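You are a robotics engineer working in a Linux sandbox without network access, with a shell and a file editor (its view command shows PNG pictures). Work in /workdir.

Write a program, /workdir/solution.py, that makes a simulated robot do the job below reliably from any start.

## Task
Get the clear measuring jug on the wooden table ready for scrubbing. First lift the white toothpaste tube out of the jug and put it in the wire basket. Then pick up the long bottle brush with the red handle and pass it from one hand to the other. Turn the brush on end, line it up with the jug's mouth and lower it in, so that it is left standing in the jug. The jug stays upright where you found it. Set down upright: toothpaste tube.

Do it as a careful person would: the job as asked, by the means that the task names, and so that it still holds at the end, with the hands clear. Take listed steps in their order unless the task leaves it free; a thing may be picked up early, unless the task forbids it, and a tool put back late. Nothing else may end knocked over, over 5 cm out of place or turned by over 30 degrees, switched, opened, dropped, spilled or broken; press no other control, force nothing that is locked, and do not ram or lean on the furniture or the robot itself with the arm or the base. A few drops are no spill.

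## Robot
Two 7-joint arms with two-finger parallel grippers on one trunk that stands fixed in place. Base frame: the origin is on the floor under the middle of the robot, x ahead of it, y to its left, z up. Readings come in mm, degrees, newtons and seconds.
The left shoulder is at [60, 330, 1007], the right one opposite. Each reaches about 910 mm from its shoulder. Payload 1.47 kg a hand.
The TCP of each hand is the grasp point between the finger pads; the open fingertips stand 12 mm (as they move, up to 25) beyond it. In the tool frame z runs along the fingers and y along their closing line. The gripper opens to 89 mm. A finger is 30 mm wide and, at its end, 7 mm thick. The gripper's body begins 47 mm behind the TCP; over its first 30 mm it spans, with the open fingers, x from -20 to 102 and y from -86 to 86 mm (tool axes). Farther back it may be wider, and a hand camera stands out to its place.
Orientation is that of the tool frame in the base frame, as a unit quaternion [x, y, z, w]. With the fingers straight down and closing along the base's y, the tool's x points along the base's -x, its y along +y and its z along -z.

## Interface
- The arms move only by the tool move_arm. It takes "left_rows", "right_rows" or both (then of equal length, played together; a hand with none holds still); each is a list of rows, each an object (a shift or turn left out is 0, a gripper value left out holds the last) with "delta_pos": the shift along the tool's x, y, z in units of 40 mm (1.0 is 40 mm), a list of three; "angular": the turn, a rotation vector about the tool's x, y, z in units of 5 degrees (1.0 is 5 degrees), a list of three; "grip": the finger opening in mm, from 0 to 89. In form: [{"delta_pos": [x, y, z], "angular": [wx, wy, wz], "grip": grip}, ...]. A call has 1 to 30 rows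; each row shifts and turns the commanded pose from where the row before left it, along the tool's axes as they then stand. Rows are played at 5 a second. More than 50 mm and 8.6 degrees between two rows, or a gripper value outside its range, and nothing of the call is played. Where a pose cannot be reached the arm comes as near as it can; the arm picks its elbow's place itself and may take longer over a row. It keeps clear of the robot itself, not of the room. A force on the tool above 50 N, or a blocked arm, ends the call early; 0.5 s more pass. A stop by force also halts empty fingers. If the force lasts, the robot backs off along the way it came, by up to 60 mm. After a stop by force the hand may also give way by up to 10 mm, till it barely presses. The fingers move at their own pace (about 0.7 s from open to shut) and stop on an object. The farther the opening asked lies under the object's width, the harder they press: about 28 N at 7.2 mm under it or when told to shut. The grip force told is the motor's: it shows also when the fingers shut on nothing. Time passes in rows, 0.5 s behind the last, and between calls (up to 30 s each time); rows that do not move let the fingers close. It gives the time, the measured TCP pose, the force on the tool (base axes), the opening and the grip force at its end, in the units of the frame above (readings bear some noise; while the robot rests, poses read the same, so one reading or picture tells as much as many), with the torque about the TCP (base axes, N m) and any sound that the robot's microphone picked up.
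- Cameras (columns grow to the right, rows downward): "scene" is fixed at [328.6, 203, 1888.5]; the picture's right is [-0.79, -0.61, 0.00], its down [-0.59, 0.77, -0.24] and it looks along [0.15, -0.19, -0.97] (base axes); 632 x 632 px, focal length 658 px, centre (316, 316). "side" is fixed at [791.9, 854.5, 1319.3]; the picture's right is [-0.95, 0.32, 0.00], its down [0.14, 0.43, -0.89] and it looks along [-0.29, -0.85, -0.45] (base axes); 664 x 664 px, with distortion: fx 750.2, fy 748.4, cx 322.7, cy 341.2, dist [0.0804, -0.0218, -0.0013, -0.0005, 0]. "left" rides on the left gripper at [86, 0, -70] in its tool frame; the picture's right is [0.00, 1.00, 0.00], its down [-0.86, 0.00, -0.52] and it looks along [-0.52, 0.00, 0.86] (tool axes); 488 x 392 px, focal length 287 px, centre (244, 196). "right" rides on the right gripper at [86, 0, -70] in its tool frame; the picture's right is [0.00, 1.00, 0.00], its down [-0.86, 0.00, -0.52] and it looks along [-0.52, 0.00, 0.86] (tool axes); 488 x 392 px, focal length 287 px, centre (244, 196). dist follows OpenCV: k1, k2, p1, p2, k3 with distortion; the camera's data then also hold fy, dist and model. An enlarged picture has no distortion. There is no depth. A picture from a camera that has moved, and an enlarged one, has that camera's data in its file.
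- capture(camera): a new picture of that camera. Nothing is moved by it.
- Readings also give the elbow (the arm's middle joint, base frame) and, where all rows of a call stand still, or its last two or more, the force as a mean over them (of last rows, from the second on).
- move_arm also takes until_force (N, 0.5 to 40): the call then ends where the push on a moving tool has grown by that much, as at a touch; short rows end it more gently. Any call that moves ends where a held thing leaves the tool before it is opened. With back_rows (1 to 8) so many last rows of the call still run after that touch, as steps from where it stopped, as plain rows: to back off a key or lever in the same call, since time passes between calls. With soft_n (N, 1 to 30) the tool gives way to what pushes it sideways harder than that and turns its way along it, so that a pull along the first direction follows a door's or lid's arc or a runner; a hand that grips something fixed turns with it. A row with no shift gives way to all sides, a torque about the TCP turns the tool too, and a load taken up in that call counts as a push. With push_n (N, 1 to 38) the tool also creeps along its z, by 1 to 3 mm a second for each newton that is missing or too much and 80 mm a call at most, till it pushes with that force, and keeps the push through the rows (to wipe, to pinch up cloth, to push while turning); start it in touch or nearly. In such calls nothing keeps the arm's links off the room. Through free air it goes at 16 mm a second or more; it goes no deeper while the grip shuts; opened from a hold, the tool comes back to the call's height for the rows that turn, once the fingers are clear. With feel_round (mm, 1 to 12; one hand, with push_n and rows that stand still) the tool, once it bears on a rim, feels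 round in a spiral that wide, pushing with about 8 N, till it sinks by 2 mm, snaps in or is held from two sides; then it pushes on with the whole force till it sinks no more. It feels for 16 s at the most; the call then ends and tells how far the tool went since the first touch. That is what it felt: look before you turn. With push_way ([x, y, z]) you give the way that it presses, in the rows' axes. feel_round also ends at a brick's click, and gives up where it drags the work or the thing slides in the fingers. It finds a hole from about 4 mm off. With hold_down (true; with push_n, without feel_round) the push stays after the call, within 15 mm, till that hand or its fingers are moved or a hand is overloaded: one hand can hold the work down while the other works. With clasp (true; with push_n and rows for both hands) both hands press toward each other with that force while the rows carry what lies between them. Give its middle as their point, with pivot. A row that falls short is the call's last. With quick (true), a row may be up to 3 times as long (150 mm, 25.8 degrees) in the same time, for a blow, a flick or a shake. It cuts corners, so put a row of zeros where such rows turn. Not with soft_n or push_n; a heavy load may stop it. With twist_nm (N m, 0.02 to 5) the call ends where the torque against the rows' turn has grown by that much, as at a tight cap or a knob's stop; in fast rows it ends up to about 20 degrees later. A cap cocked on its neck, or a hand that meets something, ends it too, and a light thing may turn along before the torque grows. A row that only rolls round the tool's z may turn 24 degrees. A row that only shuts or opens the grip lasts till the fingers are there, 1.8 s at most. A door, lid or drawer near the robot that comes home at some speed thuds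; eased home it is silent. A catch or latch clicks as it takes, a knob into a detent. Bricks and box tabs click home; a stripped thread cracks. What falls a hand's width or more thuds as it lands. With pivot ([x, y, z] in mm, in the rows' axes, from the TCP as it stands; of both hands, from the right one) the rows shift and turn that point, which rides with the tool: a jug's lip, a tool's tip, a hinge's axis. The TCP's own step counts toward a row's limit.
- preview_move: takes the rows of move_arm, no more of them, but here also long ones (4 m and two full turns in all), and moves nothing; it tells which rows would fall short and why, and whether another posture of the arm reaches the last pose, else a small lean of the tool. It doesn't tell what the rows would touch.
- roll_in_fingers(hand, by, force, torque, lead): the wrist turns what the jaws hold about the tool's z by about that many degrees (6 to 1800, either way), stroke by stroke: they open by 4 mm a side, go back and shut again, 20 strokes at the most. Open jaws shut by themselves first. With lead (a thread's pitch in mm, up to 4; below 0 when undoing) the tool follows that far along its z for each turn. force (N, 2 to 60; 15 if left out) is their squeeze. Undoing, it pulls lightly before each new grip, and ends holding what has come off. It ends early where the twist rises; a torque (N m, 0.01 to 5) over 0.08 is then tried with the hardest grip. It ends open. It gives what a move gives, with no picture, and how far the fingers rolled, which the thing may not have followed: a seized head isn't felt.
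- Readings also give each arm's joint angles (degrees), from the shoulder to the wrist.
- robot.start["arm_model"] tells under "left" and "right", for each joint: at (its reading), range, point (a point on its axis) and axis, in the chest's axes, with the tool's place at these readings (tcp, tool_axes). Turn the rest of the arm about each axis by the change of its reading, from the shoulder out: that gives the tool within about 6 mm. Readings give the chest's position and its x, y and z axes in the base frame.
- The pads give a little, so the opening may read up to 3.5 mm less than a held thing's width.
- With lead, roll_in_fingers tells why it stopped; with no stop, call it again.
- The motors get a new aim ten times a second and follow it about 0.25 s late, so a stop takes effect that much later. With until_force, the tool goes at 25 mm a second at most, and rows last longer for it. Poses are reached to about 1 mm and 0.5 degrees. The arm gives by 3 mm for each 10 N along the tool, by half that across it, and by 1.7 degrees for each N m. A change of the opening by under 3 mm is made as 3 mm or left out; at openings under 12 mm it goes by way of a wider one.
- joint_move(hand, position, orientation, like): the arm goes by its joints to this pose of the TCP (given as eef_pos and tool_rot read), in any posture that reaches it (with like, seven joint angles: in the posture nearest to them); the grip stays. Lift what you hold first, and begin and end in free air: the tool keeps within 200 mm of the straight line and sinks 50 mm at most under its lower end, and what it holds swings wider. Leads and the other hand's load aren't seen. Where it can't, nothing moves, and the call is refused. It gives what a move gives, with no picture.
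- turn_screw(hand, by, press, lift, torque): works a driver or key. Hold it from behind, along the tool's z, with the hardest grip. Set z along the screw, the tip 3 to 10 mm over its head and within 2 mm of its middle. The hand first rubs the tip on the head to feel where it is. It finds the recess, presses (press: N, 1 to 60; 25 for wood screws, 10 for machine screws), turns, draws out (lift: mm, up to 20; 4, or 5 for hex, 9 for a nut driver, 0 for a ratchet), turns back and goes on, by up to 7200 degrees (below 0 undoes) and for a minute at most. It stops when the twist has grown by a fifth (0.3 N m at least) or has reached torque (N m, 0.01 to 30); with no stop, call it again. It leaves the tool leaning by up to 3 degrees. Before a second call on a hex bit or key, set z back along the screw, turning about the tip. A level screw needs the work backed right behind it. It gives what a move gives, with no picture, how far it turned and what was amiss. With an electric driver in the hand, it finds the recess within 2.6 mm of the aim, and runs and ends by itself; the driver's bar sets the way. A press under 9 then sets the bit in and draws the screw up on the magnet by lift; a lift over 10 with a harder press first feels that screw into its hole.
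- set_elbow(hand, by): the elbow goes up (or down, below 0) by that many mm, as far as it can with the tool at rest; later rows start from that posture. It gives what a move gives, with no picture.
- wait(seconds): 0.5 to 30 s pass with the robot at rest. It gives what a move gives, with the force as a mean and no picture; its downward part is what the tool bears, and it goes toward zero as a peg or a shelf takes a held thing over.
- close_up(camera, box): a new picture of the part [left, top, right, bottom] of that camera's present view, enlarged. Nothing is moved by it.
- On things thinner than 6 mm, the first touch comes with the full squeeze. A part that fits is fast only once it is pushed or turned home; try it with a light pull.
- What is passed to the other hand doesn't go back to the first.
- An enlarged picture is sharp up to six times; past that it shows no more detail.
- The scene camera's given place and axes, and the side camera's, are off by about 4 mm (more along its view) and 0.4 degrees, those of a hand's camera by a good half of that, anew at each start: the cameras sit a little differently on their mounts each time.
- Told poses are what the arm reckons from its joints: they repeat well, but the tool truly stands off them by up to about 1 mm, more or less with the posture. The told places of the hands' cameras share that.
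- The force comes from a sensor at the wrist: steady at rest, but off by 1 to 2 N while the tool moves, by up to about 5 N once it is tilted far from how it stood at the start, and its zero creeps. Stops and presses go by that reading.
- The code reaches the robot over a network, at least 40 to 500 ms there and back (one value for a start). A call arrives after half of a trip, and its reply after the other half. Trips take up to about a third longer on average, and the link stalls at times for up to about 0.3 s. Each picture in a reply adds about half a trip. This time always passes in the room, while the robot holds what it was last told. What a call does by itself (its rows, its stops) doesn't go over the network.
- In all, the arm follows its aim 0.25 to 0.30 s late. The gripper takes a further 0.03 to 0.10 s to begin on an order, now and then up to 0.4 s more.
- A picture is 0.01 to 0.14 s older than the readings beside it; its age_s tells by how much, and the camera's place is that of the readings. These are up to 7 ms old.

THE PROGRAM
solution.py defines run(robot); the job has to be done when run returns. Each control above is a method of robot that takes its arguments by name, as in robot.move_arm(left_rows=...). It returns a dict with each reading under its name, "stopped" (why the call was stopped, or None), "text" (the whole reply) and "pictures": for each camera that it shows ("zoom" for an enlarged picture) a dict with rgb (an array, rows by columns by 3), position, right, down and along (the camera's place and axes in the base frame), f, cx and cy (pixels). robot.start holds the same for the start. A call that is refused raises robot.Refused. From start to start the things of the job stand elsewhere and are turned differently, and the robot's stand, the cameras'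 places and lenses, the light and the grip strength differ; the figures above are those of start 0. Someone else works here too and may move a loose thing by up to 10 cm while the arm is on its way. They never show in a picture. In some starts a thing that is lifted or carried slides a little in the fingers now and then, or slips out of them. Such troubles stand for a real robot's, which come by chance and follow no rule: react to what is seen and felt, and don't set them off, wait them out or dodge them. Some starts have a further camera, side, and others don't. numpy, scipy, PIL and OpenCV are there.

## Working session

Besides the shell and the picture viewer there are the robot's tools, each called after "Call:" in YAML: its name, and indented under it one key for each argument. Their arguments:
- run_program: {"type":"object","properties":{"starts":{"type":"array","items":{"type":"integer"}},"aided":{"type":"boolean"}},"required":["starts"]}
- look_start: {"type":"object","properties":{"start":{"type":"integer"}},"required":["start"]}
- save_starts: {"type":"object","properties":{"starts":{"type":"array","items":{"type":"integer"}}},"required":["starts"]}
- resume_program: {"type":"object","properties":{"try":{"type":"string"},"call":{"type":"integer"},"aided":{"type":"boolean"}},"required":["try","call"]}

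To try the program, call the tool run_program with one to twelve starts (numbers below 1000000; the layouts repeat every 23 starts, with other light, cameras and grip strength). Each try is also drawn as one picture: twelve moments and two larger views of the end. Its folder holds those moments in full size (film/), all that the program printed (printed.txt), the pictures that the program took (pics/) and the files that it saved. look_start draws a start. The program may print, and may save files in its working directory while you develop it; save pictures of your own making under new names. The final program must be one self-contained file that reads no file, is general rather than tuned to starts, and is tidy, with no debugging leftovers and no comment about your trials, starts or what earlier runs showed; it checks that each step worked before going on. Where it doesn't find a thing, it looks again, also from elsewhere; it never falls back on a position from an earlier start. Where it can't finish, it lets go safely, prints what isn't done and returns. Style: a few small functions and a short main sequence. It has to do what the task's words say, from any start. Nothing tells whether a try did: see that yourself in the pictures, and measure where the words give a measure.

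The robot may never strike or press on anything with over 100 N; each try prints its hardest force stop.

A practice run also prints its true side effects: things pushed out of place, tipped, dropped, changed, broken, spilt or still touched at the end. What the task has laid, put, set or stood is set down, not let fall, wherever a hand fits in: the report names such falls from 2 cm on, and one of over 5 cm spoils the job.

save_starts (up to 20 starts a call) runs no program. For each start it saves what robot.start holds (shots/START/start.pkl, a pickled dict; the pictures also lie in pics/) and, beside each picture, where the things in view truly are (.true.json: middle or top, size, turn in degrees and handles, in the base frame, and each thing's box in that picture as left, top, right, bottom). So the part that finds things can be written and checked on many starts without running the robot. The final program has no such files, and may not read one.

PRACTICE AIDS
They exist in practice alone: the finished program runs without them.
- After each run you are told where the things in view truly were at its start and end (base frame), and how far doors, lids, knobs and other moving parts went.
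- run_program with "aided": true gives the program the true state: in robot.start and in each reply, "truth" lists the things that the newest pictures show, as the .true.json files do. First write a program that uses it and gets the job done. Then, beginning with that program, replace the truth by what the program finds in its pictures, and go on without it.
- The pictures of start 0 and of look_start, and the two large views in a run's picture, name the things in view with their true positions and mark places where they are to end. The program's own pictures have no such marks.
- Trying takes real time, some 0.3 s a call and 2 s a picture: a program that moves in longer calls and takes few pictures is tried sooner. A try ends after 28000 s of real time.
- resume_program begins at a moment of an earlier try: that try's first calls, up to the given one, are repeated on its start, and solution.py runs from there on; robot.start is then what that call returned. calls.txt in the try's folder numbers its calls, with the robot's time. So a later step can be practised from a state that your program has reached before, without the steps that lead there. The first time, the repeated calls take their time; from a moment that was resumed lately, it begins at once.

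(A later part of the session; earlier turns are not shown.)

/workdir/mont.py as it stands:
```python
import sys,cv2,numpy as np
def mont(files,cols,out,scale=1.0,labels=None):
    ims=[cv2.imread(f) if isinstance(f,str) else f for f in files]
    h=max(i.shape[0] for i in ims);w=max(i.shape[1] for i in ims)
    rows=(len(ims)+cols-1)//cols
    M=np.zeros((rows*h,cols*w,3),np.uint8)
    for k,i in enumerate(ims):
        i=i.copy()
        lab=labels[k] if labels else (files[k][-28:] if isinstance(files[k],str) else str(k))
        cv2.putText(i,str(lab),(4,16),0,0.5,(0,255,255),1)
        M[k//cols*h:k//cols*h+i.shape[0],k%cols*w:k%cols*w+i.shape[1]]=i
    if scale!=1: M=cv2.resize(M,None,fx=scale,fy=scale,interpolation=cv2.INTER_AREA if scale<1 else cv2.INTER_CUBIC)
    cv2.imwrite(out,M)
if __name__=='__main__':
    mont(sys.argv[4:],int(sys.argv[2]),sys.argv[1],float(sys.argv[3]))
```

```bash
cd /workdir; ls; cat build.sh; wc -l dev/*; cat dev/a_geom.py dev/b_arm.py
```

```text
build.sh
dev
ev.sh
fake.py
kin.py
log.txt
mont.py
old
pics
runs
rv.py
shots
solution.py
start0
t1.py
t2.py
t3.py
t4.py
t5.py
t6.py
t7.py
tab.py
tv.py
util.py
v
#!/bin/bash
# build.sh [dev|final] [extra dev file]
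cd /workdir
cat dev/a_geom.py dev/b_arm.py dev/c_see.py dev/d_job.py > solution.py
[ "$1" != final ] && cat dev/z_dev.py >> solution.py
[ -n "$2" ] && cat "$2" >> solution.py
python3 -c "import solution" 
   81 dev/a_geom.py
   24 dev/arm.py
  138 dev/b_arm.py
   57 dev/base.py
  170 dev/c_see.py
  132 dev/core.py
  374 dev/d_job.py
   42 dev/e1.py
   29 dev/e2.py
  121 dev/e3.py
   28 dev/e4.py
   27 dev/e5.py
   21 dev/e6.py
  122 dev/e7.py
   28 dev/e8.py
   22 dev/tools.py
   76 dev/z_dev.py
 1492 total
"""Stand the toothpaste tube in the basket, then pass the brush over and stand it in the jug.

Lengths are in mm and angles in degrees, in the robot's base frame unless a name or note says otherwise.
"""
from collections import namedtuple
from contextlib import suppress
from itertools import product

import cv2
import numpy as np
from scipy.optimize import least_squares
from scipy.spatial.transform import Rotation

UP, LEVEL = np.array([0.0, 0.0, 1.0]), np.eye(3)
TABLE = 750.0
FLOOR, RIM = TABLE + 4, TABLE + 150  # of the jug and the basket

Pose = namedtuple("Pose", "p R")


class Trouble(Exception):
    """A step did not work."""


# ---------------------------------------------------------------- geometry

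def unit(v):
    return v / np.linalg.norm(v, axis=-1, keepdims=True)


def heading(yaw):
    return np.array([np.cos(np.radians(yaw)), np.sin(np.radians(yaw)), 0.0])


def at(p, z):
    return np.array([p[0], p[1], z], float)


def gap(a, b):
    """Distance seen from above."""
    return np.hypot(*(a - b)[:2])


def frame(z, x):
    """Axes with z as given and x as near to the given x as it can be."""
    z = unit(z)
    x = unit(x - (x @ z) * z)
    return np.column_stack([x, np.cross(z, x), z])


def aim(yaw, pitch):
    """Tool axes pointing along yaw and pitch degrees below level; the camera is on top up to a pitch of 90."""
    ahead, c, s = heading(yaw), np.cos(np.radians(pitch)), np.sin(np.radians(pitch))
    return frame(c * ahead - s * UP, s * ahead + c * UP)


def turn(A, B):
    """Angle between two sets of axes."""
    return np.degrees(np.arccos(np.clip((np.sum(A * B) - 1) / 2, -1, 1)))


def tilt(pose):
    return np.degrees(np.arccos(np.clip(pose.R[2, 2], -1, 1)))


def along(pose, distance):
    """The point that far along a pose's z axis."""
    return pose.p + distance * pose.R[:, 2]


def backed(pose, distance):
    return Pose(along(pose, -distance), pose.R)


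def relative(base, pose):
    return Pose(base.R.T @ (pose.p - base.p), base.R.T @ pose.R)


def absolute(base, pose):
    return Pose(base.p + base.R @ pose.p, base.R @ pose.R)


# ---------------------------------------------------------------- arms

# held: the thing's pose in the tool frame; least: the opening under which it is gone;
# above, rest: the tool poses by which it can be put back.
Load = namedtuple("Load", "shape held least above rest")


class Arm:
    def __init__(self, robot, side, readings):
        self.robot, self.side, self.readings, self.load = robot, side, readings, None
        model, chest = robot.start["arm_model"][side], np.array(robot.start["chest position"])
        self.home, self.limits = np.array(model["at"]), np.array(model["range"])
        self.points, self.axes = np.array(model["point"]) + chest, unit(np.array(model["axis"]))
        self.tool = Pose(np.array(model["tcp"]) + chest, frame(*np.array(model["tool_axes"])[[2, 0]]))
        self.shoulder = self.points[0]

    def read(self, name):
        return np.array(self.readings[f"{self.side}_{name}"], float)

    def pose(self):
        return Pose(self.read("eef_pos"), Rotation.from_quat(self.read("tool_rot")).as_matrix())

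    def bearing(self, p):
        return np.degrees(np.arctan2(p[1] - self.shoulder[1], p[0] - self.shoulder[0]))

    def forward(self, q):
        """Tool pose at joint angles q, and how far the right elbow then stands out toward the wall."""
        R, t, joints = np.eye(3), np.zeros(3), []
        steps = Rotation.from_rotvec(self.axes * np.radians(q - self.home)[:, None]).as_matrix()
        for point, axis, step in zip(self.points, self.axes, steps):
            joints.append((R @ point + t, R @ axis))
            R, t = R @ step, R @ (point - step @ point) + t
        elbow, hinge = joints[3]
        out = (self.shoulder - elbow)[1] + 90 * abs(hinge[1]) + 50 if self.side == "right" else 0.0
        return Pose(R @ self.tool.p + t, R @ self.tool.R), out

    def posture(self, p, R):
        """Joint angles for a pose, with the elbow up and tucked in; None if it is out of reach."""
        near = self.read("joint angles")
        low, high = self.limits[:, 0] + 8, self.limits[:, 1] - 8
        low[3:6], high[4] = (35, -115, -75), 115

        def misfit(q):
            tool, out = self.forward(q)
            spin = Rotation.from_matrix(tool.R @ R.T).as_rotvec()
            return np.r_[tool.p - p, 250 * spin, 0.1 * max(0, out - 120), 0.03 * q[2], 0.01 * q[4], 0.01 * (q - near)]

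        swing = -np.sign(self.shoulder[1]) * self.bearing(p - 200 * R[:, 2])
        seeds = [near] + [[swing, 0, 0, 100, 0, 50, roll] for roll in (-120, 0, 120)]
        best = min((least_squares(misfit, np.clip(seed, low, high), bounds=(low, high), max_nfev=40, ftol=1e-4)
                    for seed in seeds), key=lambda result: result.cost)
        return best.x if np.linalg.norm(best.fun[:6]) < 2 and self.forward(best.x)[1] < 165 else None

    def call(self, control, **args):
        self.readings.update(getattr(self.robot, control)(**args))
        if self.load and not self.holds():
            raise Trouble(f"the {self.load.shape.name} slipped out of the {self.side} hand")
        return self.readings["stopped"]

    def swing(self, p, R):
        """Move through free air, by the joints if the arm finds a way and else in a line."""
        if np.linalg.norm(self.pose().p - p) < 5 and turn(self.pose().R, R) < 2:
            return
        q = self.posture(p, R)
        if q is None:
            raise Trouble(f"the {self.side} hand cannot reach {np.round(p)}")
        try:
            stopped = self.call("joint_move", hand=self.side, position=p.tolist(), like=q.tolist(),
                                orientation=Rotation.from_matrix(R).as_quat().tolist())
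        except self.robot.Refused:
            return self.go(p, R)
        if stopped:
            raise Trouble(stopped)

    def line(self, p, R=None, step=25.0, **guards):
        """Move in a line, step mm to a row; tells why it was stopped, if it was."""
        start = self.pose()
        spin = np.zeros(3) if R is None else Rotation.from_matrix(start.R.T @ R).as_rotvec()
        n = int(max(np.linalg.norm(p - start.p) / step, np.degrees(np.linalg.norm(spin)) / 6)) + 1
        shift = start.R.T @ (p - start.p) / n
        rows = [{"delta_pos": (Rotation.from_rotvec(-spin * i / n).apply(shift) / 40).tolist(),
                 "angular": (np.degrees(spin) / n / 5).tolist()} for i in range(n)]
        for i in range(0, n, 30):
            stopped = self.call("move_arm", **{f"{self.side}_rows": rows[i:i + 30]}, **guards)
            if stopped:
                return stopped

    def go(self, p, R=None, step=25.0, **guards):
        """A line that has to arrive."""
        stopped = self.line(p, R, step, **guards)
        if np.linalg.norm(self.pose().p - p) > (6 if stopped else 12):
            raise Trouble(stopped or f"the {self.side} hand fell short of {np.round(p)}")

    def grip(self, width):
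        if abs(self.read("opening") - width) > 3:
            self.call("move_arm", **{f"{self.side}_rows": [{"grip": float(width)}]})

    def take(self, shape, pose, width, above):
        """Close toward width on a thing, which the flat pads draw into the plane between them."""
        least, opened = width + 2, self.read("opening")
        self.grip(width)
        if not least < self.read("opening") < opened - 6:
            raise Trouble(f"the {self.side} hand did not get hold of the {shape.name}")
        held, flat = relative(self.pose(), pose), np.array([1, 0, 1])
        self.load = Load(shape, Pose(held.p * flat, frame(held.R[:, 2] * flat, held.R[:, 0])), least, above, self.pose())

    def holds(self):
        return self.load is not None and self.read("opening") > self.load.least

    def carried(self):
        return absolute(self.pose(), self.load.held)

    def holding(self, axis, ahead, station, place):
        """Tool pose that points toward ahead and has the load along axis, with its point at station in place."""
        held = self.load.held
        R = frame(axis, ahead) @ frame(held.R[:, 2], UP).T
        return Pose(place - R @ along(held, station), R)

    def weight(self):
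        self.call("wait", seconds=0.5)
        return -self.read("ft_force")[2]

    def set_down(self, lowest):
        """Lower the load till something bears it; tells whether that happened above the height lowest."""
        hanging = self.weight()
        for _ in range(4):
            touched = self.line(at(self.pose().p, lowest), step=4, until_force=2)
            if not touched or self.weight() < hanging - 0.5:
                break
        return bool(touched)

    def withdraw(self):
        """Open the fingers and take them away: straight up from among the things on the table, else backward."""
        self.load, tool, opening = None, self.pose(), self.read("opening")
        self.grip(np.clip(72, opening, opening + 45))
        self.line(at(tool.p, RIM + 100) if tool.p[2] < RIM + 80 else along(tool, -70), step=15)
```

```bash
cd /workdir; cat dev/c_see.py
```

```text
# ---------------------------------------------------------------- vision
# A thing is modelled as groups of marks. A mark is a point on the thing that should show more of one colour
# measure than one or two points beside it. A point is (x, y, z) in the thing's own axes, z being up when it
# stands, plus two steps at right angles to z: one across the line of sight and one toward the camera.

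Marks = namedtuple("Marks", "measure contrast weight inner outers")
Shape = namedtuple("Shape", "name middle radius needed marks")
Search = namedtuple("Search", "guess span axes")  # span: three shifts along and three turns about axes

SIDES = np.array([[-1], [1]])
RANDOM = np.random.default_rng(0)


def points(x=0, y=0, z=0, across=0, near=0):
    return np.stack(np.broadcast_arrays(x, y, z, across, near, 1.0), -1).reshape(-1, 6).astype(np.float32)


def marks(measure, contrast, weight, place, inner, *outers):
    return Marks(measure, contrast, weight, place(inner), [place(d) for d in outers])


def tube_section(z):
    """Half the tube's thickness and half its width at a height."""
    return np.interp(z, (60, 100, 140, 160), (18, 11, 2, 0.5)), np.interp(z, (55, 120, 160), (18, 25, 27.5))


def tube_shape():
    """Origin under the cap, the blue crimp along y."""
    height, crimp = np.linspace(15, 150, 9), np.linspace(-22, 22, 5)
    thick, wide = tube_section(height)
    edge = lambda d: points(y=SIDES * (wide - thick), z=height, across=SIDES * (thick + d))
    body = lambda d: edge(d) if d else points(y=SIDES * (wide - thick) / 3, z=height, across=SIDES * thick / 3)
    top = lambda d: points(y=crimp, z=162.5 + d)
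    ring = lambda z: points(z=z, across=np.linspace(-8, 8, 3), near=17)
    return Shape("toothpaste tube", 90, 110, 0.55, [
        marks("pale", 0.4, 1.5, edge, -2, 2), marks("pale", 0.4, 2.5, body, 0, 8),
        marks("pale", 0.4, 0.7, top, -12, 12), marks("blue", 0.3, 1.5, top, 0, -9, 9),
        marks("pale", 0.4, 0.7, ring, 4, -5), marks("blue", 0.1, 0.7, ring, 36, 18, 56)])


def jug_shape():
    """Origin in the middle of the foot."""
    turn, height = np.radians(np.arange(0, 360, 12)), np.linspace(20, 130, 6)
    rim = lambda d: points((58.5 + d) * np.cos(turn), (58.5 + d) * np.sin(turn), 144)
    wall = lambda d: points(z=height, across=SIDES * (50 + height / 16 + d))
    return Shape("jug", 90, 110, 0.4, [
        marks("pale", 0.1, 1.5, rim, 0, -4, 4), marks("blue", 0.2, 1, rim, -5, 5),
        marks("blue", 0.2, 0.5, wall, -2, 2), marks("blue", 0.2, 1, wall, -9, 9)])


def basket_shape():
    """Origin in the middle of the foot, the long side along x."""
    long, short = np.linspace(-120, 120, 9), np.linspace(-80, 80, 7)
    rim = lambda d: np.vstack([points(long, SIDES * (107 + d), 147), points(SIDES * (147 + d), short, 147)])
    return Shape("basket", 90, 230, 0.4, [marks("wire", 0.1, 1, rim, 0, -8, 8), marks("mesh", 0.03, 1, rim, -22, 22)])


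def brush_shape():
    """Origin in the middle of the handle, the bristles below it."""
    grip, ends = np.linspace(-50, 45, 7), np.array([-1, 1])
    handle = lambda d: points(z=grip, across=SIDES * (np.interp(grip, (-56, -30, 0), (7, 10, 11)) + d))
    end = lambda d: points(z=ends * (55.5 + d), across=3 * SIDES)
    stem = lambda d: points(z=np.linspace(-140, -65, 6), across=d)
    head = lambda d: points(z=np.linspace(-260, -160, 8), across=SIDES * (26 + d))
    return Shape("brush", -100, 190, 0.5, [
        marks("red", 0.3, 1, handle, -2, 2), marks("red", 0.3, 2, handle, -7, 8),
        marks("red", 0.3, 0.5, end, -3, 3), marks("red", 0.3, 0.5, end, -14, 14),
        marks("line", 0.2, 1, stem, 0, -7, 7), marks("busy", 0.1, 2, head, -12, 12)])


TUBE, JUG, BASKET, BRUSH = tube_shape(), jug_shape(), basket_shape(), brush_shape()


def gripped(shape, station):
    """The shape without the marks that fingers hide at that height."""
    groups = [(group, np.abs(group.inner[:, 2] - station) > 28) for group in shape.marks]
    return shape._replace(marks=[group._replace(inner=group.inner[free], outers=[o[free] for o in group.outers])
                                 for group, free in groups if free.any()])


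def measures(picture, pixel):
    """Log-colour images, whose differences depend on neither exposure nor colour cast. pixel: px per mm."""
    blur = lambda image, mm: cv2.GaussianBlur(image, (0, 0), max(0.6, mm * pixel))
    r, g, b = cv2.split(np.log(blur(picture["rgb"].astype(np.float32), 0.5) + 10))
    size = 2 * int(5 * pixel) + 3
    wire = cv2.morphologyEx(2 * b - r, cv2.MORPH_TOPHAT, np.ones((size, size), np.uint8))
    detail = np.abs(g - np.log(cv2.medianBlur(picture["rgb"], size)[..., 1] + np.float32(10)))
    return {"pale": b, "blue": b - r, "red": r - g + 0.4 * (b - g),
            "line": blur(detail, 1), "busy": blur(np.minimum(detail, 0.4), 4),
            "wire": blur(wire, 1.5), "mesh": blur(np.minimum(wire, 0.5), 9)}


def lens(picture):
    """Matrix that takes an offset from the camera to pixel coordinates."""
    K = np.array([[picture["f"], 0, picture["cx"] - 0.5], [0, picture["f"], picture["cy"] - 0.5], [0, 0, 1]])
    return K @ np.array([picture["right"], picture["down"], picture["along"]])


def agreement(shape, picture, images, p, R):
    """How well the picture bears out each of many poses: about 0 for chance, 1 at best."""
    (x, y, z), sight = R.transpose(2, 0, 1), p - picture["position"]
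    across = unit(np.cross(z, sight))
    y = np.where(np.sum(y * across, 1, keepdims=True) < 0, -y, y)
    view = (lens(picture) @ np.dstack([x, y, z, across, np.cross(z, across), sight])).astype(np.float32)

    def sample(measure, places):
        u, v, depth = (view[:, i] @ places.T for i in range(3))
        depth = np.maximum(depth, 1)
        return cv2.remap(images[measure], u / depth, v / depth, cv2.INTER_LINEAR, borderValue=np.nan)

    total = 0
    for group in shape.marks:
        excess = sample(group.measure, group.inner) - np.max([sample(group.measure, o) for o in group.outers], 0)
        evidence = np.nan_to_num(np.tanh(excess / group.contrast))
        total += group.weight * np.maximum(evidence, -0.25 if len(group.outers) == 2 else -1).mean(1)
    return total / sum(group.weight for group in shape.marks)


def fit(shape, pictures, search):
    """The pose within the search that agrees best with the pictures, and that agreement."""
    guess, span, axes = search.guess, np.array(search.span, float), search.axes
    ranges = [max(np.linalg.norm(along(guess, shape.middle) - picture["position"]), 80) for picture in pictures]
    views = [(picture, measures(picture, picture["f"] / far)) for picture, far in zip(pictures, ranges)]

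    def poses(trials):
        turns = Rotation.from_euler("xyz", trials[:, 3:], degrees=True).as_matrix()
        return guess.p + trials[:, :3] @ axes.T, axes @ turns @ (axes.T @ guess.R)

    def rate(trials):
        parts = (poses(part) for part in np.array_split(trials, len(trials) // 5000 + 1))
        return np.concatenate([np.mean([agreement(shape, *view, *part) for view in views], 0) for part in parts])

    trials = RANDOM.uniform(-span, span, (int(np.clip(np.prod(1 + span / (3, 3, 3, 8, 8, 8)), 3000, 400000)), 6))
    scores = rate(trials)
    for keep, spread in zip((150, 90, 50, 25, 12, 6, 3, 2, 1), (12, 9, 6, 4, 3, 2, 1.5, 1, 0.5)):
        parents = trials[np.argsort(-scores)[:keep]]
        steps = RANDOM.normal(size=(keep, 6000 // (keep + 8), 6)) * np.minimum(spread, span / 2)
        steps *= RANDOM.uniform(0.1, 1, steps.shape)
        steps[:, 0] = 0
        children = np.clip(parents[:, None] + steps, -span, span)
        rated = rate(children.reshape(-1, 6)).reshape(keep, -1)
        trials, scores = children[np.arange(keep), rated.argmax(1)], rated.max(1)
    p, R = poses(trials)
    return Pose(p[0], R[0]), scores[0]


def enlarged(robot, camera, picture, centre, radius):
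    """A close-up of a ball round centre, or the picture as it is where that would gain little."""
    u, v, depth = lens(picture) @ (centre - picture["position"])
    height, width = picture["rgb"].shape[:2]
    half = max(radius * picture["f"] / max(depth, 1), 50)
    if depth < 1 or not (0 < u / depth < width and 0 < v / depth < height) or 2.4 * half > height:
        return picture
    left, top = np.clip(u / depth - half, 0, width - 2 * half), np.clip(v / depth - half, 0, height - 2 * half)
    box = [int(edge) for edge in (left, top, left + 2 * half, top + 2 * half)]
    return robot.close_up(camera=camera, box=box)["pictures"]["zoom"]


def spot(robot, shape, cameras, searches):
    """The pose of a thing in new pictures, or None where it is not clearly seen. The likeliest search is first."""
    pictures = [robot.capture(camera=camera)["pictures"][camera] for camera in cameras]
    best = -1
    for search in searches:
        pose, score = fit(shape, pictures, search) if best < 0.85 else (None, best)
        if score > best + 0.05:
            best, closer = score, Search(pose, np.minimum(search.span, 10), search.axes)
    middle = along(closer.guess, shape.middle)
    pose, score = fit(shape, [enlarged(robot, *view, middle, shape.radius) for view in zip(cameras, pictures)], closer)
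    return pose if score >= shape.needed else None
```

```bash
cd /workdir; cat dev/d_job.py
```

```text
# ---------------------------------------------------------------- looking for things

CRIMP, BRUSH_TIP, STEM, HANDLE = 150, -275, -85, 10  # heights along the tube and the brush

# How things rest as a rule, and how the tube and the brush may rest after a fall:
# height of the origin, axes, and the leeway in height and about x, y and z.
USUAL = {TUBE.name: (FLOOR, LEVEL, (0, 0, 0, 90)), JUG.name: (TABLE, LEVEL, (0, 0, 0, 0)),
         BASKET.name: (TABLE, LEVEL, (0, 0, 0, 90)), BRUSH.name: (TABLE + 12, aim(180, 4.5), (0, 0, 0, 180))}
LEANING = {TUBE.name: (FLOOR + 8, LEVEL, (10, 60, 98, 90)), BRUSH.name: (FLOOR + 268, LEVEL, (15, 25, 25, 0))}


def stations(*rows):
    return [Pose(np.array(p, float), aim(yaw, pitch)) for p, yaw, pitch in rows]


VIEWS = {"left": stations(((480, 260, 1200), -5, 48), ((520, 130, 1170), -15, 55), ((620, 420, 1120), -55, 35),
                          ((450, 480, 1170), 0, 50), ((420, 220, 1080), -20, 30)),
         "right": stations(((520, -250, 1250), 5, 62), ((560, 20, 1170), 35, 50), ((480, -20, 1100), 10, 35),
                           ((430, -130, 1100), -30, 40), ((620, -170, 1200), 30, 50))}
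PARKED = dict(zip(("left", "right"), stations(((430, 470, 1200), -20, 50), ((470, -160, 1120), 20, 30))))


def search(resting, near, reach):
    height, R, leeway = resting
    return Search(Pose(at(near, height), R), (*reach, *leeway), LEVEL)


class Cell:
    """The robot, and where things were last seen."""

    def __init__(self, robot):
        readings = dict(robot.start)
        self.robot, self.left, self.right = robot, Arm(robot, "left", readings), Arm(robot, "right", readings)
        self.seen, self.passed = {}, False

    def spot(self, shape, cameras, *searches):
        pose = spot(self.robot, shape, cameras, searches)
        if pose:
            self.seen[shape.name] = pose
        return pose

    def look(self, shape, arm, *searches):
        """Look with a hand's camera, and if that fails with the fixed one."""
        return self.spot(shape, [arm.side], *searches) or self.spot(shape, ["scene"], *searches)

    def look_again(self, shape, arm):
        """See a thing anew that someone may have shifted."""
        return self.look(shape, arm, Search(self.seen[shape.name], (130, 130, 0, 0, 0, 60), LEVEL))

    def look_over(self, shape, arm):
        """Look for a thing near where it was, if it was seen before, and on the whole table."""
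        areas = [(self.seen[shape.name].p, (130, 130))] if shape.name in self.seen else []
        return self.look(shape, arm, *[search(USUAL[shape.name], *area) for area in areas + [((650, 50), (330, 600))]])

    def find(self, shape, arm):
        """Look for a thing from one viewpoint after the other."""
        for view in VIEWS[arm.side]:
            arm.swing(*view)
            pose = self.look_over(shape, arm)
            if pose:
                return pose
        raise Trouble(f"the {shape.name} was not found")

    def watch(self, place):
        """Turn the left camera on a place and on what hangs over it."""
        self.left.grip(89)
        self.left.swing(at(place + 290 * heading(110), RIM + 240), aim(-70, -5))

    def study(self, shape, place):
        """How the tube or the brush stands or leans near a place, as both hand cameras see it."""
        distance, pitch = (100, 45) if shape is TUBE else (190, 15)
        yaw = self.right.bearing(place)
        self.right.swing(at(place - distance * heading(yaw), RIM + 200), aim(yaw, pitch))
        self.watch(place)
        ways = [USUAL[shape.name]] * (shape is TUBE) + [LEANING[shape.name]]
        return self.spot(shape._replace(needed=shape.needed + 0.1), ["left", "right"],
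                         *[search(way, place, (170, 170)) for way in ways])

    def measure(self, arm):
        """See with the other hand's camera how the load sits in the fingers of arm."""
        tool, load = arm.pose(), arm.load
        visible = gripped(load.shape, -load.held.p @ load.held.R[:, 2])
        pose = self.spot(visible, ["left" if arm is self.right else "right"],
                         Search(arm.carried(), (35, 0, 45, 0, 25, 0), tool.R))
        if pose:
            arm.load = load._replace(held=relative(tool, pose))
        return pose

    def clearance(self, places):
        """Distance of each place from the walls of the jug and the basket, and from the room's wall behind that."""
        jug, basket = self.seen[JUG.name], self.seen[BASKET.name]
        beside = np.minimum(np.abs(np.hypot(*(places - jug.p).T[:2]) - 58),
                            np.abs(np.max(np.abs((places - basket.p) @ basket.R)[:, :2] - (146, 106), 1)))
        return np.minimum(np.hypot(beside, np.maximum(places[:, 2] - RIM, 0)),
                          places[:, 1] - min(basket.p[1] - 160, -480))


# ---------------------------------------------------------------- picking up

# A way to hold a thing: the height on it, the fingers' slant toward its foot (over 90 with the camera on that
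# side), their opening, and a cost.
Hold = namedtuple("Hold", "station slant opening cost")
Option = namedtuple("Option", "cost pose opening")


def hand(opening):
    """The hand as balls in the tool frame: x, y, z, radius."""
    side = np.array([(0, opening / 2 + 5, 5, 15), (0, opening / 2 + 25, -45, 20), (0, 25, -95, 38)])
    return np.vstack([side, side * (1, -1, 1, 1), (0, 0, -150, 48), (0, 0, -210, 60), (86, 0, -75, 25),
                      (-55, 0, -125, 22)])


def choose(cell, arm, options, way):
    """The reachable option that is best by its cost, the turn to it and the room along the last way mm to it."""
    rated = []
    for option in options:
        balls = np.vstack([hand(option.opening) - (0, 0, back, 0) for back in np.arange(0, way + 1, 40)])
        centres = option.pose.p + balls[:, :3] @ option.pose.R.T
        room = np.min(cell.clearance(centres) - balls[:, 3])
        if room > -12 and np.min(centres[:, 2] - balls[:, 3]) > TABLE:
            rated.append((option.cost + 0.08 * turn(arm.pose().R, option.pose.R) + 50 * np.exp(-room / 22), option))
    for _, option in sorted(rated, key=lambda pair: pair[0])[:80]:
        if all(arm.posture(*backed(option.pose, back)) is not None for back in {0, way and stand_off(option.pose)}):
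            return option
    raise Trouble(f"the {arm.side} hand has no way to get there")


def stand_off(grip):
    """How far back from a grip the hand is clear of everything on the table."""
    return np.clip((RIM + 70 - grip.p[2]) / -grip.R[2, 2], 115, 270)


def grips(thing, holds, flatness):
    """Options all round a thing, with the fingertips clear of the table and, best, square to its flat sides."""
    for hold, roll in product(holds, range(0, 360, 15)):
        p, R = along(thing, hold.station), thing.R @ aim(roll, hold.slant)
        extent = np.abs(R[2]) * (15, hold.opening / 2 + 5, 24)
        if R[2, 2] < -0.1 and p[2] > TABLE + 8 + extent[1]:
            lift = max(0, TABLE + 3 + extent.sum() - p[2])
            skew = abs(np.sin(np.radians(2 * roll))) + 0.3 * abs(np.sin(np.radians(roll)))
            cost = hold.cost + 30 * np.hypot(*R[:2, 2]) + skew * flatness(hold.station)
            yield Option(cost, Pose(p + lift / R[2, 2] * R[:, 2], R), hold.opening)


def close_in(cell, arm, shape, holds, flatness):
    """Bring the open fingers round a thing, seeing it anew on the way; gives its pose."""
    for _ in range(3):
        thing = cell.seen[shape.name]
        _, grip, opening = choose(cell, arm, grips(thing, holds, flatness), 120)
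        own = relative(thing, grip)
        for move, back in ((arm.swing, stand_off(grip)), (arm.go, 50)):
            move(*backed(grip, back))
            arm.grip(opening)
            thing = cell.look_again(shape, arm)
            if not thing:
                raise Trouble(f"the {shape.name} is no longer where it was")
            aimed, grip = grip, absolute(thing, own)
            if gap(aimed.p, grip.p) > 15 or turn(aimed.R, grip.R) > 12:
                arm.go(*backed(aimed, stand_off(aimed)))
                break
        else:
            arm.go(*grip, step=5, until_force=5)
            return thing
    raise Trouble(f"the {shape.name} does not stay in one place")


def lift(arm, shape, thing, width, height):
    """Take hold and rise straight up to a height, turning about the vertical where the reach demands it."""
    tool = arm.pose()
    poses = (Pose(at(tool.p, height), frame(UP, heading(yaw)) @ tool.R) for yaw in (0, 15, -15, 30, -30, 45, -45))
    above = next((pose for pose in poses if arm.posture(*pose) is not None), backed(tool, stand_off(tool)))
    arm.take(shape, thing, width, above)
    arm.go(*above, step=20)


# ---------------------------------------------------------------- the tube

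UPRIGHT_TUBE = [Hold(CRIMP, 35, 72, 0)]
FALLEN_TUBE = [Hold(155, 35, 72, 0), Hold(130, 45, 72, 0), Hold(110, 45, 72, 10), Hold(130, 135, 72, 5),
               Hold(110, 135, 72, 5), Hold(90, 135, 72, 10), Hold(75, 130, 72, 20)]


def find_tube(cell):
    """Study the place where the tube was seen or lost, and then one part of the table after the other."""
    hint = cell.seen.get(TUBE.name) or cell.look_over(TUBE, cell.right)
    for place in ([hint.p] if hint else []) + [(700, 100), (620, -100), (600, -330), (650, 280)]:
        with suppress(Trouble):
            tube = cell.study(TUBE, at(place, TABLE))
            if tube:
                return tube
    raise Trouble("the toothpaste tube was not found")


def lift_tube(cell, tube):
    arm, upright = cell.right, tilt(tube) < 8
    if upright:
        cell.seen[TUBE.name] = Pose(at(tube.p, FLOOR), frame(UP, tube.R[:, 0]))
    tube = close_in(cell, arm, TUBE, UPRIGHT_TUBE if upright else FALLEN_TUBE,
                    lambda station: -1.5 * np.subtract(*tube_section(station)))
    edgewise = upright and abs(arm.pose().R[:, 1] @ tube.R[:, 1]) > 0.9
    length = np.linalg.norm(arm.pose().p - tube.p)
    lift(arm, TUBE, tube, 49 if edgewise else 0, RIM + 42 + length)
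    if cell.measure(arm) and np.linalg.norm(arm.load.held.p) > CRIMP + 25:
        raise Trouble("the tube has slid down in the fingers")


def basket_places(arm, basket):
    """Options for standing the tube near the basket's middle."""
    for x, y, swerve in product(range(-60, 61, 15), range(-45, 46, 15), range(-45, 46, 15)):
        place = at(basket.p + basket.R @ (x, y, 0), FLOOR)
        cost = 0.3 * gap(place, basket.p + 20 * heading(45)) + 0.3 * abs(swerve)
        yield Option(cost, arm.holding(UP, heading(arm.bearing(place) + swerve), 0, place), 72)


def set_tube_in_basket(cell):
    arm = cell.right
    for _ in range(4):
        aimed = cell.seen[BASKET.name]
        p, R = choose(cell, arm, basket_places(arm, aimed), 0).pose
        arm.swing(p + (RIM + 42 - FLOOR) * UP, R)
        cell.watch(aimed.p)
        cell.measure(arm)
        basket = cell.look_again(BASKET, cell.left)
        if basket and gap(basket.p, aimed.p) < 20 and tilt(arm.carried()) < 5:
            break
    else:
        raise Trouble("the tube could not be lined up over the basket")
    bottom = arm.pose().p[2] - along(arm.carried(), 0)[2] + FLOOR
    arm.go(at(p, bottom + 35))
    if not arm.set_down(bottom - 25):
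        raise Trouble("the tube did not touch the basket's floor")
    cell.seen[TUBE.name] = arm.carried()
    arm.withdraw()


def move_tube(cell):
    cell.left.swing(*PARKED["left"])
    cell.find(BASKET, cell.right)
    tube = find_tube(cell)
    cell.seen.setdefault(JUG.name, Pose(at(tube.p, TABLE), LEVEL))
    lift_tube(cell, tube)
    set_tube_in_basket(cell)
    tube = find_tube(cell)
    if tilt(tube) > 10 or np.any(np.abs(relative(cell.seen[BASKET.name], tube).p[:2]) > (130, 90)):
        raise Trouble("the tube is not standing upright in the basket")


# ---------------------------------------------------------------- the brush

BRUSH_HOLDS = {"left": [Hold(STEM, slant, 34, 0) for slant in (0, -17, 163, 180, 197)],
               "right": [Hold(HANDLE, 15, 45, 0), Hold(HANDLE, 165, 45, 5), Hold(HANDLE, 30, 45, 0),
                         Hold(STEM, 25, 22, 15)]}
MEETING, TURNING = np.array([560.0, 165.0, 1020.0]), np.array([680.0, 0.0, 1222.0])
CROSSWISE = heading(-70)  # the way the handle points while the brush is carried level


def lift_brush(cell, arm):
    brush = close_in(cell, arm, BRUSH, BRUSH_HOLDS[arm.side], lambda station: 0)
    lift(arm, BRUSH, brush, 0, arm.pose().p[2] + 210)


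def receiving(brush):
    """Pose of the right hand round the handle of a level brush."""
    axis = brush.R[:, 2]
    return Pose(along(brush, HANDLE), frame(np.cross(UP, axis) - 0.27 * axis - 0.2 * UP, axis))


def pass_brush(cell):
    left, right = cell.left, cell.right
    right.grip(55)
    left.swing(*left.holding(CROSSWISE, 0.36 * np.cross(CROSSWISE, UP) - UP, STEM, MEETING))
    right.swing(*backed(receiving(left.carried()), 110))
    brush = cell.measure(left)
    if not brush:
        raise Trouble("the brush was not seen in the left hand")
    grip = receiving(brush)
    right.go(*backed(grip, 50))
    right.go(*backed(grip, 2), step=12)
    right.take(BRUSH, brush, 0, grip)
    laid = right.holding(CROSSWISE, heading(20) - UP, 0, at(brush.p, TABLE + 12))
    right.load, cell.passed = right.load._replace(rest=laid), True
    left.withdraw()


def fetch_brush(cell):
    """Get the brush into the right hand: by way of the left, or directly once it has been passed."""
    left, right = cell.left, cell.right
    right.swing(*PARKED["right"])
    jug = cell.find(JUG, left)
    if cell.passed:
        standing = cell.study(BRUSH, jug.p)
        left.swing(*PARKED["left"])
        if not standing:
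            cell.find(BRUSH, right)
        lift_brush(cell, right)
    else:
        cell.find(BRUSH, left)
        lift_brush(cell, left)
        pass_brush(cell)
        left.swing(*PARKED["left"])


def turn_on_end(arm):
    ahead = heading(arm.bearing(TURNING))
    if tilt(arm.carried()) > 40:
        arm.swing(*arm.holding(CROSSWISE, ahead - 0.2 * UP, 0, TURNING))
        arm.swing(*arm.holding(UP, ahead, 0, TURNING))


def in_jug(cell, brush, within):
    return brush and max(gap(along(brush, s), cell.seen[JUG.name].p) for s in (-150, BRUSH_TIP)) < within


def lower_brush(cell):
    """Line the brush up with the jug's mouth and lower it to the floor; tells whether it got there."""
    arm, jug = cell.right, cell.seen[JUG.name]
    arm.go(*arm.holding(UP, heading(arm.bearing(jug.p)), BRUSH_TIP, at(jug.p, RIM + 30)), step=20)
    cell.watch(jug.p)
    if not (cell.look_again(JUG, cell.left) and in_jug(cell, cell.measure(arm), 8)):
        return False
    bottom = arm.pose().p[2] - along(arm.carried(), BRUSH_TIP)[2] + FLOOR
    return arm.set_down(bottom - 20) and arm.pose().p[2] < bottom + 40


def move_brush(cell):
    fetch_brush(cell)
    turn_on_end(cell.right)
    if not any(lower_brush(cell) for _ in range(6)):
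        raise Trouble("the brush could not be lowered into the jug")
    cell.right.withdraw()
    if not any(in_jug(cell, cell.study(BRUSH, cell.seen[JUG.name].p), 55) for _ in range(2)):
        raise Trouble("the brush was not seen standing in the jug")


# ---------------------------------------------------------------- the job

def let_go(cell, arm):
    """Put back whatever the arm holds and take it out of the way."""
    with suppress(Trouble):
        if arm.holds():
            arm.swing(*arm.load.above)
            arm.go(arm.load.rest.p + 50 * UP, arm.load.rest.R)
    with suppress(Trouble):
        if arm.holds():
            arm.set_down(arm.load.rest.p[2] - 10)
    if arm.load:
        cell.seen[arm.load.shape.name] = arm.carried()
    arm.withdraw()
    with suppress(Trouble):
        arm.swing(*PARKED[arm.side])


def attempt(cell, step, tries=6):
    for _ in range(tries):
        try:
            step(cell)
            return True
        except Trouble as trouble:
            print(f"{step.__name__}: {trouble}")
            for arm in sorted((cell.right, cell.left), key=Arm.holds):
                let_go(cell, arm)
    return False


def run(robot):
    cell = Cell(robot)
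    if not attempt(cell, move_tube):
        print("Not done: the tube is not standing in the basket, and the brush is not in the jug.")
    elif not attempt(cell, move_brush):
        print("Not done: the brush is not standing in the jug.")
    else:
        print("Done.")
```

```bash
cd /workdir; cat dev/z_dev.py; cat rv.py
```

```text
# ================================================================ DEV HOOKS
import pickle, sys, time, traceback
np.set_printoptions(precision=1, suppress=True, linewidth=250)
LOG = open('log.txt', 'w')
def log(*a): print(*a, file=LOG, flush=True)
TRUTH, RECORDS, FRESH, SHOTS, CELL = {}, [], set(), [], []
class Spy:
    def __init__(s, robot): s.r = robot; s.start = robot.start; s.Refused = robot.Refused; s.note(robot.start); s.t = 0
    def note(s, r):
        for t in r.get('truth') or []: TRUTH[t['name']] = t; FRESH.add(t['name'])
    def __getattr__(s, name):
        def f(**a):
            try: r = getattr(s.r, name)(**a)
            except s.Refused as e:
                log('REFUSED', name, a.get('hand'), np.array(a.get('position', 0)), e); raise
            s.t = r.get('time_s', s.t)
            if name in ('capture', 'close_up'):
                s.note(r); SHOTS.append((name, a['camera'], list(r['pictures'].values())[0]))
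            return r
        return f
_call = Arm.call
def call(self, control, **args):
    try: return _call(self, control, **args)
    finally:
        r = self.readings; z = self.pose().R[:, 2]
        log(control[:4], self.side[0].upper(), 't%.0f' % r['time_s'], self.read('eef_pos').round().astype(int), 'y%.0f p%.0f' % (np.degrees(np.arctan2(z[1], z[0])), -np.degrees(np.arcsin(np.clip(z[2], -1, 1)))), 'F', self.read('ft_force'), 'op', self.read('opening'), self.read('finger_force'), 'q', self.read('joint angles').round().astype(int), 'out%.0f' % self.forward(self.read('joint angles'))[1], (r['stopped'] or '')[:80],
            [l[:140] for l in r.get('text', '').split('\n') if ': [' not in l and not l.startswith(('time_s', 'left_', 'right_', 'stopped'))] or '')
Arm.call = call
def true_pose(name):
    """pose, comparison point (own z), tilt, key"""
    Rz = lambda a: frame(UP, heading(a))
    if name == TUBE.name: t = TRUTH[name]; return Pose(at(t['centre'], t['centre'][2] - 82.5), Rz(t['yaw'] + 90)), 82.5, t['tilt'], name
    if name == JUG.name: t = TRUTH['measuring jug']; return Pose(at(np.array(t['centre']) - 15 * heading(t['yaw']), 750), np.eye(3)), 0, t['tilt'], 'measuring jug'
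    if name == BASKET.name: t = TRUTH['basket']; return Pose(at(t['top'], 750), Rz(t['yaw'])), 0, 0, 'basket'
    b = TRUTH['bottle brush']; h = np.array(b['handles'][0]); P = Pose(h, frame(h - np.array(b['centre']), np.array([0.3, 0.5, 0.8])))
    return P, 0, tilt(P), 'bottle brush'
_spot, _fit, SCORES = spot, fit, []
def fit(*a):
    r = _fit(*a); SCORES.append(r); return r
def spot(robot, shape, cameras, searches):
    SHOTS.clear(); SCORES.clear(); FRESH.clear()
    for c in EXTRA.get(shape.name, ()):
        if c not in cameras: robot.capture(camera=c)
    pose = _spot(robot, shape, cameras, searches)
    est, score = SCORES[-1]
    msg = 'SPOT#%d %s %s t%.0f %s %s p %s tilt %.0f' % (len(RECORDS), shape.name[-5:], '+'.join(cameras), robot.t, '/'.join('%.2f' % s[1] for s in SCORES), 'ok' if pose else 'NONE', est.p.round().astype(int), tilt(est))
    true = None
    try: true, s, tl, key = true_pose(shape.name)
    except KeyError: pass
    if true:
        err = along(est, s) - along(true, s)
        ang = np.degrees(np.arccos(np.clip(est.R[:, 2] @ true.R[:, 2] if shape.name == 'brush' else abs(est.R[:, 0] @ true.R[:, 0]), -1, 1))) * (shape.name != 'jug') * (tl < 8 or shape.name == 'brush')
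        msg += ' (true %.0f) err %s %.0fdeg%s' % (tl, err.round().astype(int), ang, '' if key in FRESH else ' (stale)')
        if pose and key in FRESH and (np.linalg.norm(err) > (25 if 'scene' in cameras or shape is BASKET else 12) or ang > 15 or abs(tl - tilt(est)) > 12): msg += ' WRONG'
    log(msg)
    RECORDS.append(dict(shape=shape.name, cameras=list(cameras), searches=[(tuple(q.guess), q.span, q.axes) for q in searches], est=tuple(est), score=score, t=robot.t, ok=bool(pose),
                        true=true and tuple(true), fresh=bool(true) and key in FRESH, truth=dict(TRUTH),
                        shots=[(n, c, {k: (cv2.imencode('.png', v)[1] if k == 'rgb' else v) for k, v in p.items()}) for n, c, p in SHOTS]))
    return pose
_choose = choose
def choose(cell, arm, options, way):
    t = time.time(); o = _choose(cell, arm, options, way)
    balls = hand(o.opening); room = np.min(cell.clearance(o.pose.p + balls[:, :3] @ o.pose.R.T) - balls[:, 3])
    log('CHOSE cost %.0f room %.0f' % (o.cost, room), o.pose.p.round(), 'z', 100 * o.pose.R[:, 2], 'x', 100 * o.pose.R[:, 0], '%.1fs' % (time.time() - t)); return o
_print = print
def print(*a, **k):
    _print(*a, **k)
    if 'file' not in k: _print('PRINT', *a, file=LOG, flush=True)
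EXTRA = {}
_run = run
def run(robot):
    try: _run(Spy(robot))
    except Exception: print('CRASH', traceback.format_exc()[-700:])
    pickle.dump(RECORDS, open('records.pkl', 'wb'))
import sys,time,pickle,glob
exec(open('dev/a_geom.py').read()+open('dev/c_see.py').read())
from mont import mont
np.set_printoptions(precision=1,suppress=True,linewidth=200)
SH={s.name:s for s in (TUBE,JUG,BASKET,BRUSH)}
I=np.eye(3)
def records(run):
    out=pickle.load(open(f'{run}/records.pkl','rb'))
    for i,r in enumerate(out):
        r['id']=f"{run.split('/')[-1]}#{i}"
        old='searches' not in r
        for k in ('guess','est','true'):
            if r.get(k) is not None:
                p,R=r[k]
                if old and r['shape']=='brush': R=R@np.array([[0,0,-1],[0,1,0],[1,0,0.]])
                r[k]=Pose(p,R)
        r['searches']=[Search(r['guess'],r['span'],r['axes'])] if old else [Search(Pose(*g),s,a) for g,s,a in r['searches']]
    return out
def pic(shot):
    p=dict(shot[2]);p['rgb']=cv2.imdecode(p['rgb'],1)
    for k in ('position','right','down','along'): p[k]=np.array(p[k],float)
    return p
def pics(r,camera,kind='capture'):
    c=[s for s in r['shots'] if s[1]==camera and (s[0]==kind or kind=='last')]
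    return pic(c[-1]) if c else None
def overlay(shape,picture,pose,scale=1,im=None):
    if im is None: im=cv2.resize(picture['rgb'][:,:,::-1].copy(),None,fx=scale,fy=scale,interpolation=cv2.INTER_CUBIC)
    if pose is None: return im
    p,R=pose;sight=p-picture['position'];x,y,z=R.T;a=unit(np.cross(z,sight))
    V=lens(picture)@np.column_stack([x,y*np.sign(y@a),z,a,np.cross(z,a),sight])
    for g in shape.marks:
        u=g.inner@V.T
        for a in u[u[:,2]>1]: cv2.circle(im,tuple(int(round(v)) for v in np.clip((a[:2]/a[2]+0.5)*scale-0.5,-99,9999)),1,(0,255,0),-1)
    return im
def small(im): return cv2.resize(im,None,fx=392/im.shape[0],fy=392/im.shape[0],interpolation=cv2.INTER_AREA) if im.shape[0]>392 else im
def show(recs,cols=4,scale=0.85,which='est',last=False):
    ims,labs=[],[]
    for r in recs:
        for s in (r['shots'][-len(r['cameras']):] if last else r['shots']):
            ims.append(small(overlay(SH[r['shape']],pic(s),r.get(which))));labs.append('%s %s %.2f'%(r['id'],s[1],r['score']))
    mont(ims,cols,'v/a.png',scale,labs)
def tilt(pose): return np.degrees(np.arccos(np.clip(pose.R[2,2],-1,1)))
def two(shape,r,cams,search):
    a,sa=fit(shape,[pics(r,c) for c in cams],search)
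    b,sb=fit(shape,[pics(r,c,'last') for c in cams],Search(a,np.minimum(search.span,10),search.axes))
    return a,sa,b,sb
if __name__=='__main__':
    R=records(sys.argv[1]);show([R[int(i)] for i in sys.argv[2:]])
```

Call:
run_program:
  starts: [3]
  aided: true

```text
start 3: the program ran to its end; ended at 278 s after 208 calls; force stops 6, the hardest at 64 N; side effects: none; picture: runs/018_start3/film.png
truly, at the start (base frame, mm): toothpaste tube middle [730.0, 133.0, 836.0], turned -90.0 degrees; basket top [573.0, -214.0, 755.0], turned -84.0 degrees; bottle brush middle [658.0, 334.0, 782.0], turned -27.0 degrees; measuring jug middle [730.0, 118.0, 822.0], turned -90.0 degrees
truly, at the end (base frame, mm): toothpaste tube middle [730.0, 133.0, 836.0], turned -90.0 degrees; basket top [573.0, -214.0, 755.0], turned -84.0 degrees; bottle brush middle [658.0, 334.0, 782.0], turned -27.0 degrees; measuring jug middle [730.0, 118.0, 822.0], turned -90.0 degrees; wire basket middle [573.0, -214.0, 825.0], turned -84.0 degrees
truly, parts that move: navy bottle lid turns from 0 (shut) to 150 (open) degrees: -0 at the start, -0 to -0 on the way, -0 at the end; cream bottle lid turns from 0 (shut) to 150 (open) degrees: -0 at the start, -0 to -0 on the way, -0 at the end; yellow bottle lid turns from 0 (shut) to 150 (open) degrees: -0 at the start, -0 to -0 on the way, -0 at the end; navy bottle lid turns from 0 (shut) to 150 (open) degrees: -0 at the start, -0 to -0 on the way, -0 at the end; navy bottle lid turns from 0 (shut) to 150 (open) degrees: -0 at the start, -0 to -0 on the way, -0 at the end
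move_tube: the toothpaste tube was not found
move_tube: the toothpaste tube was not found
move_tube: the toothpaste tube was not found
move_tube: the toothpaste tube was not found
move_tube: the toothpaste tube was not found
move_tube: the toothpaste tube was not found
Not done: the tube is not standing in the basket, and the brush is not in the jug.
```

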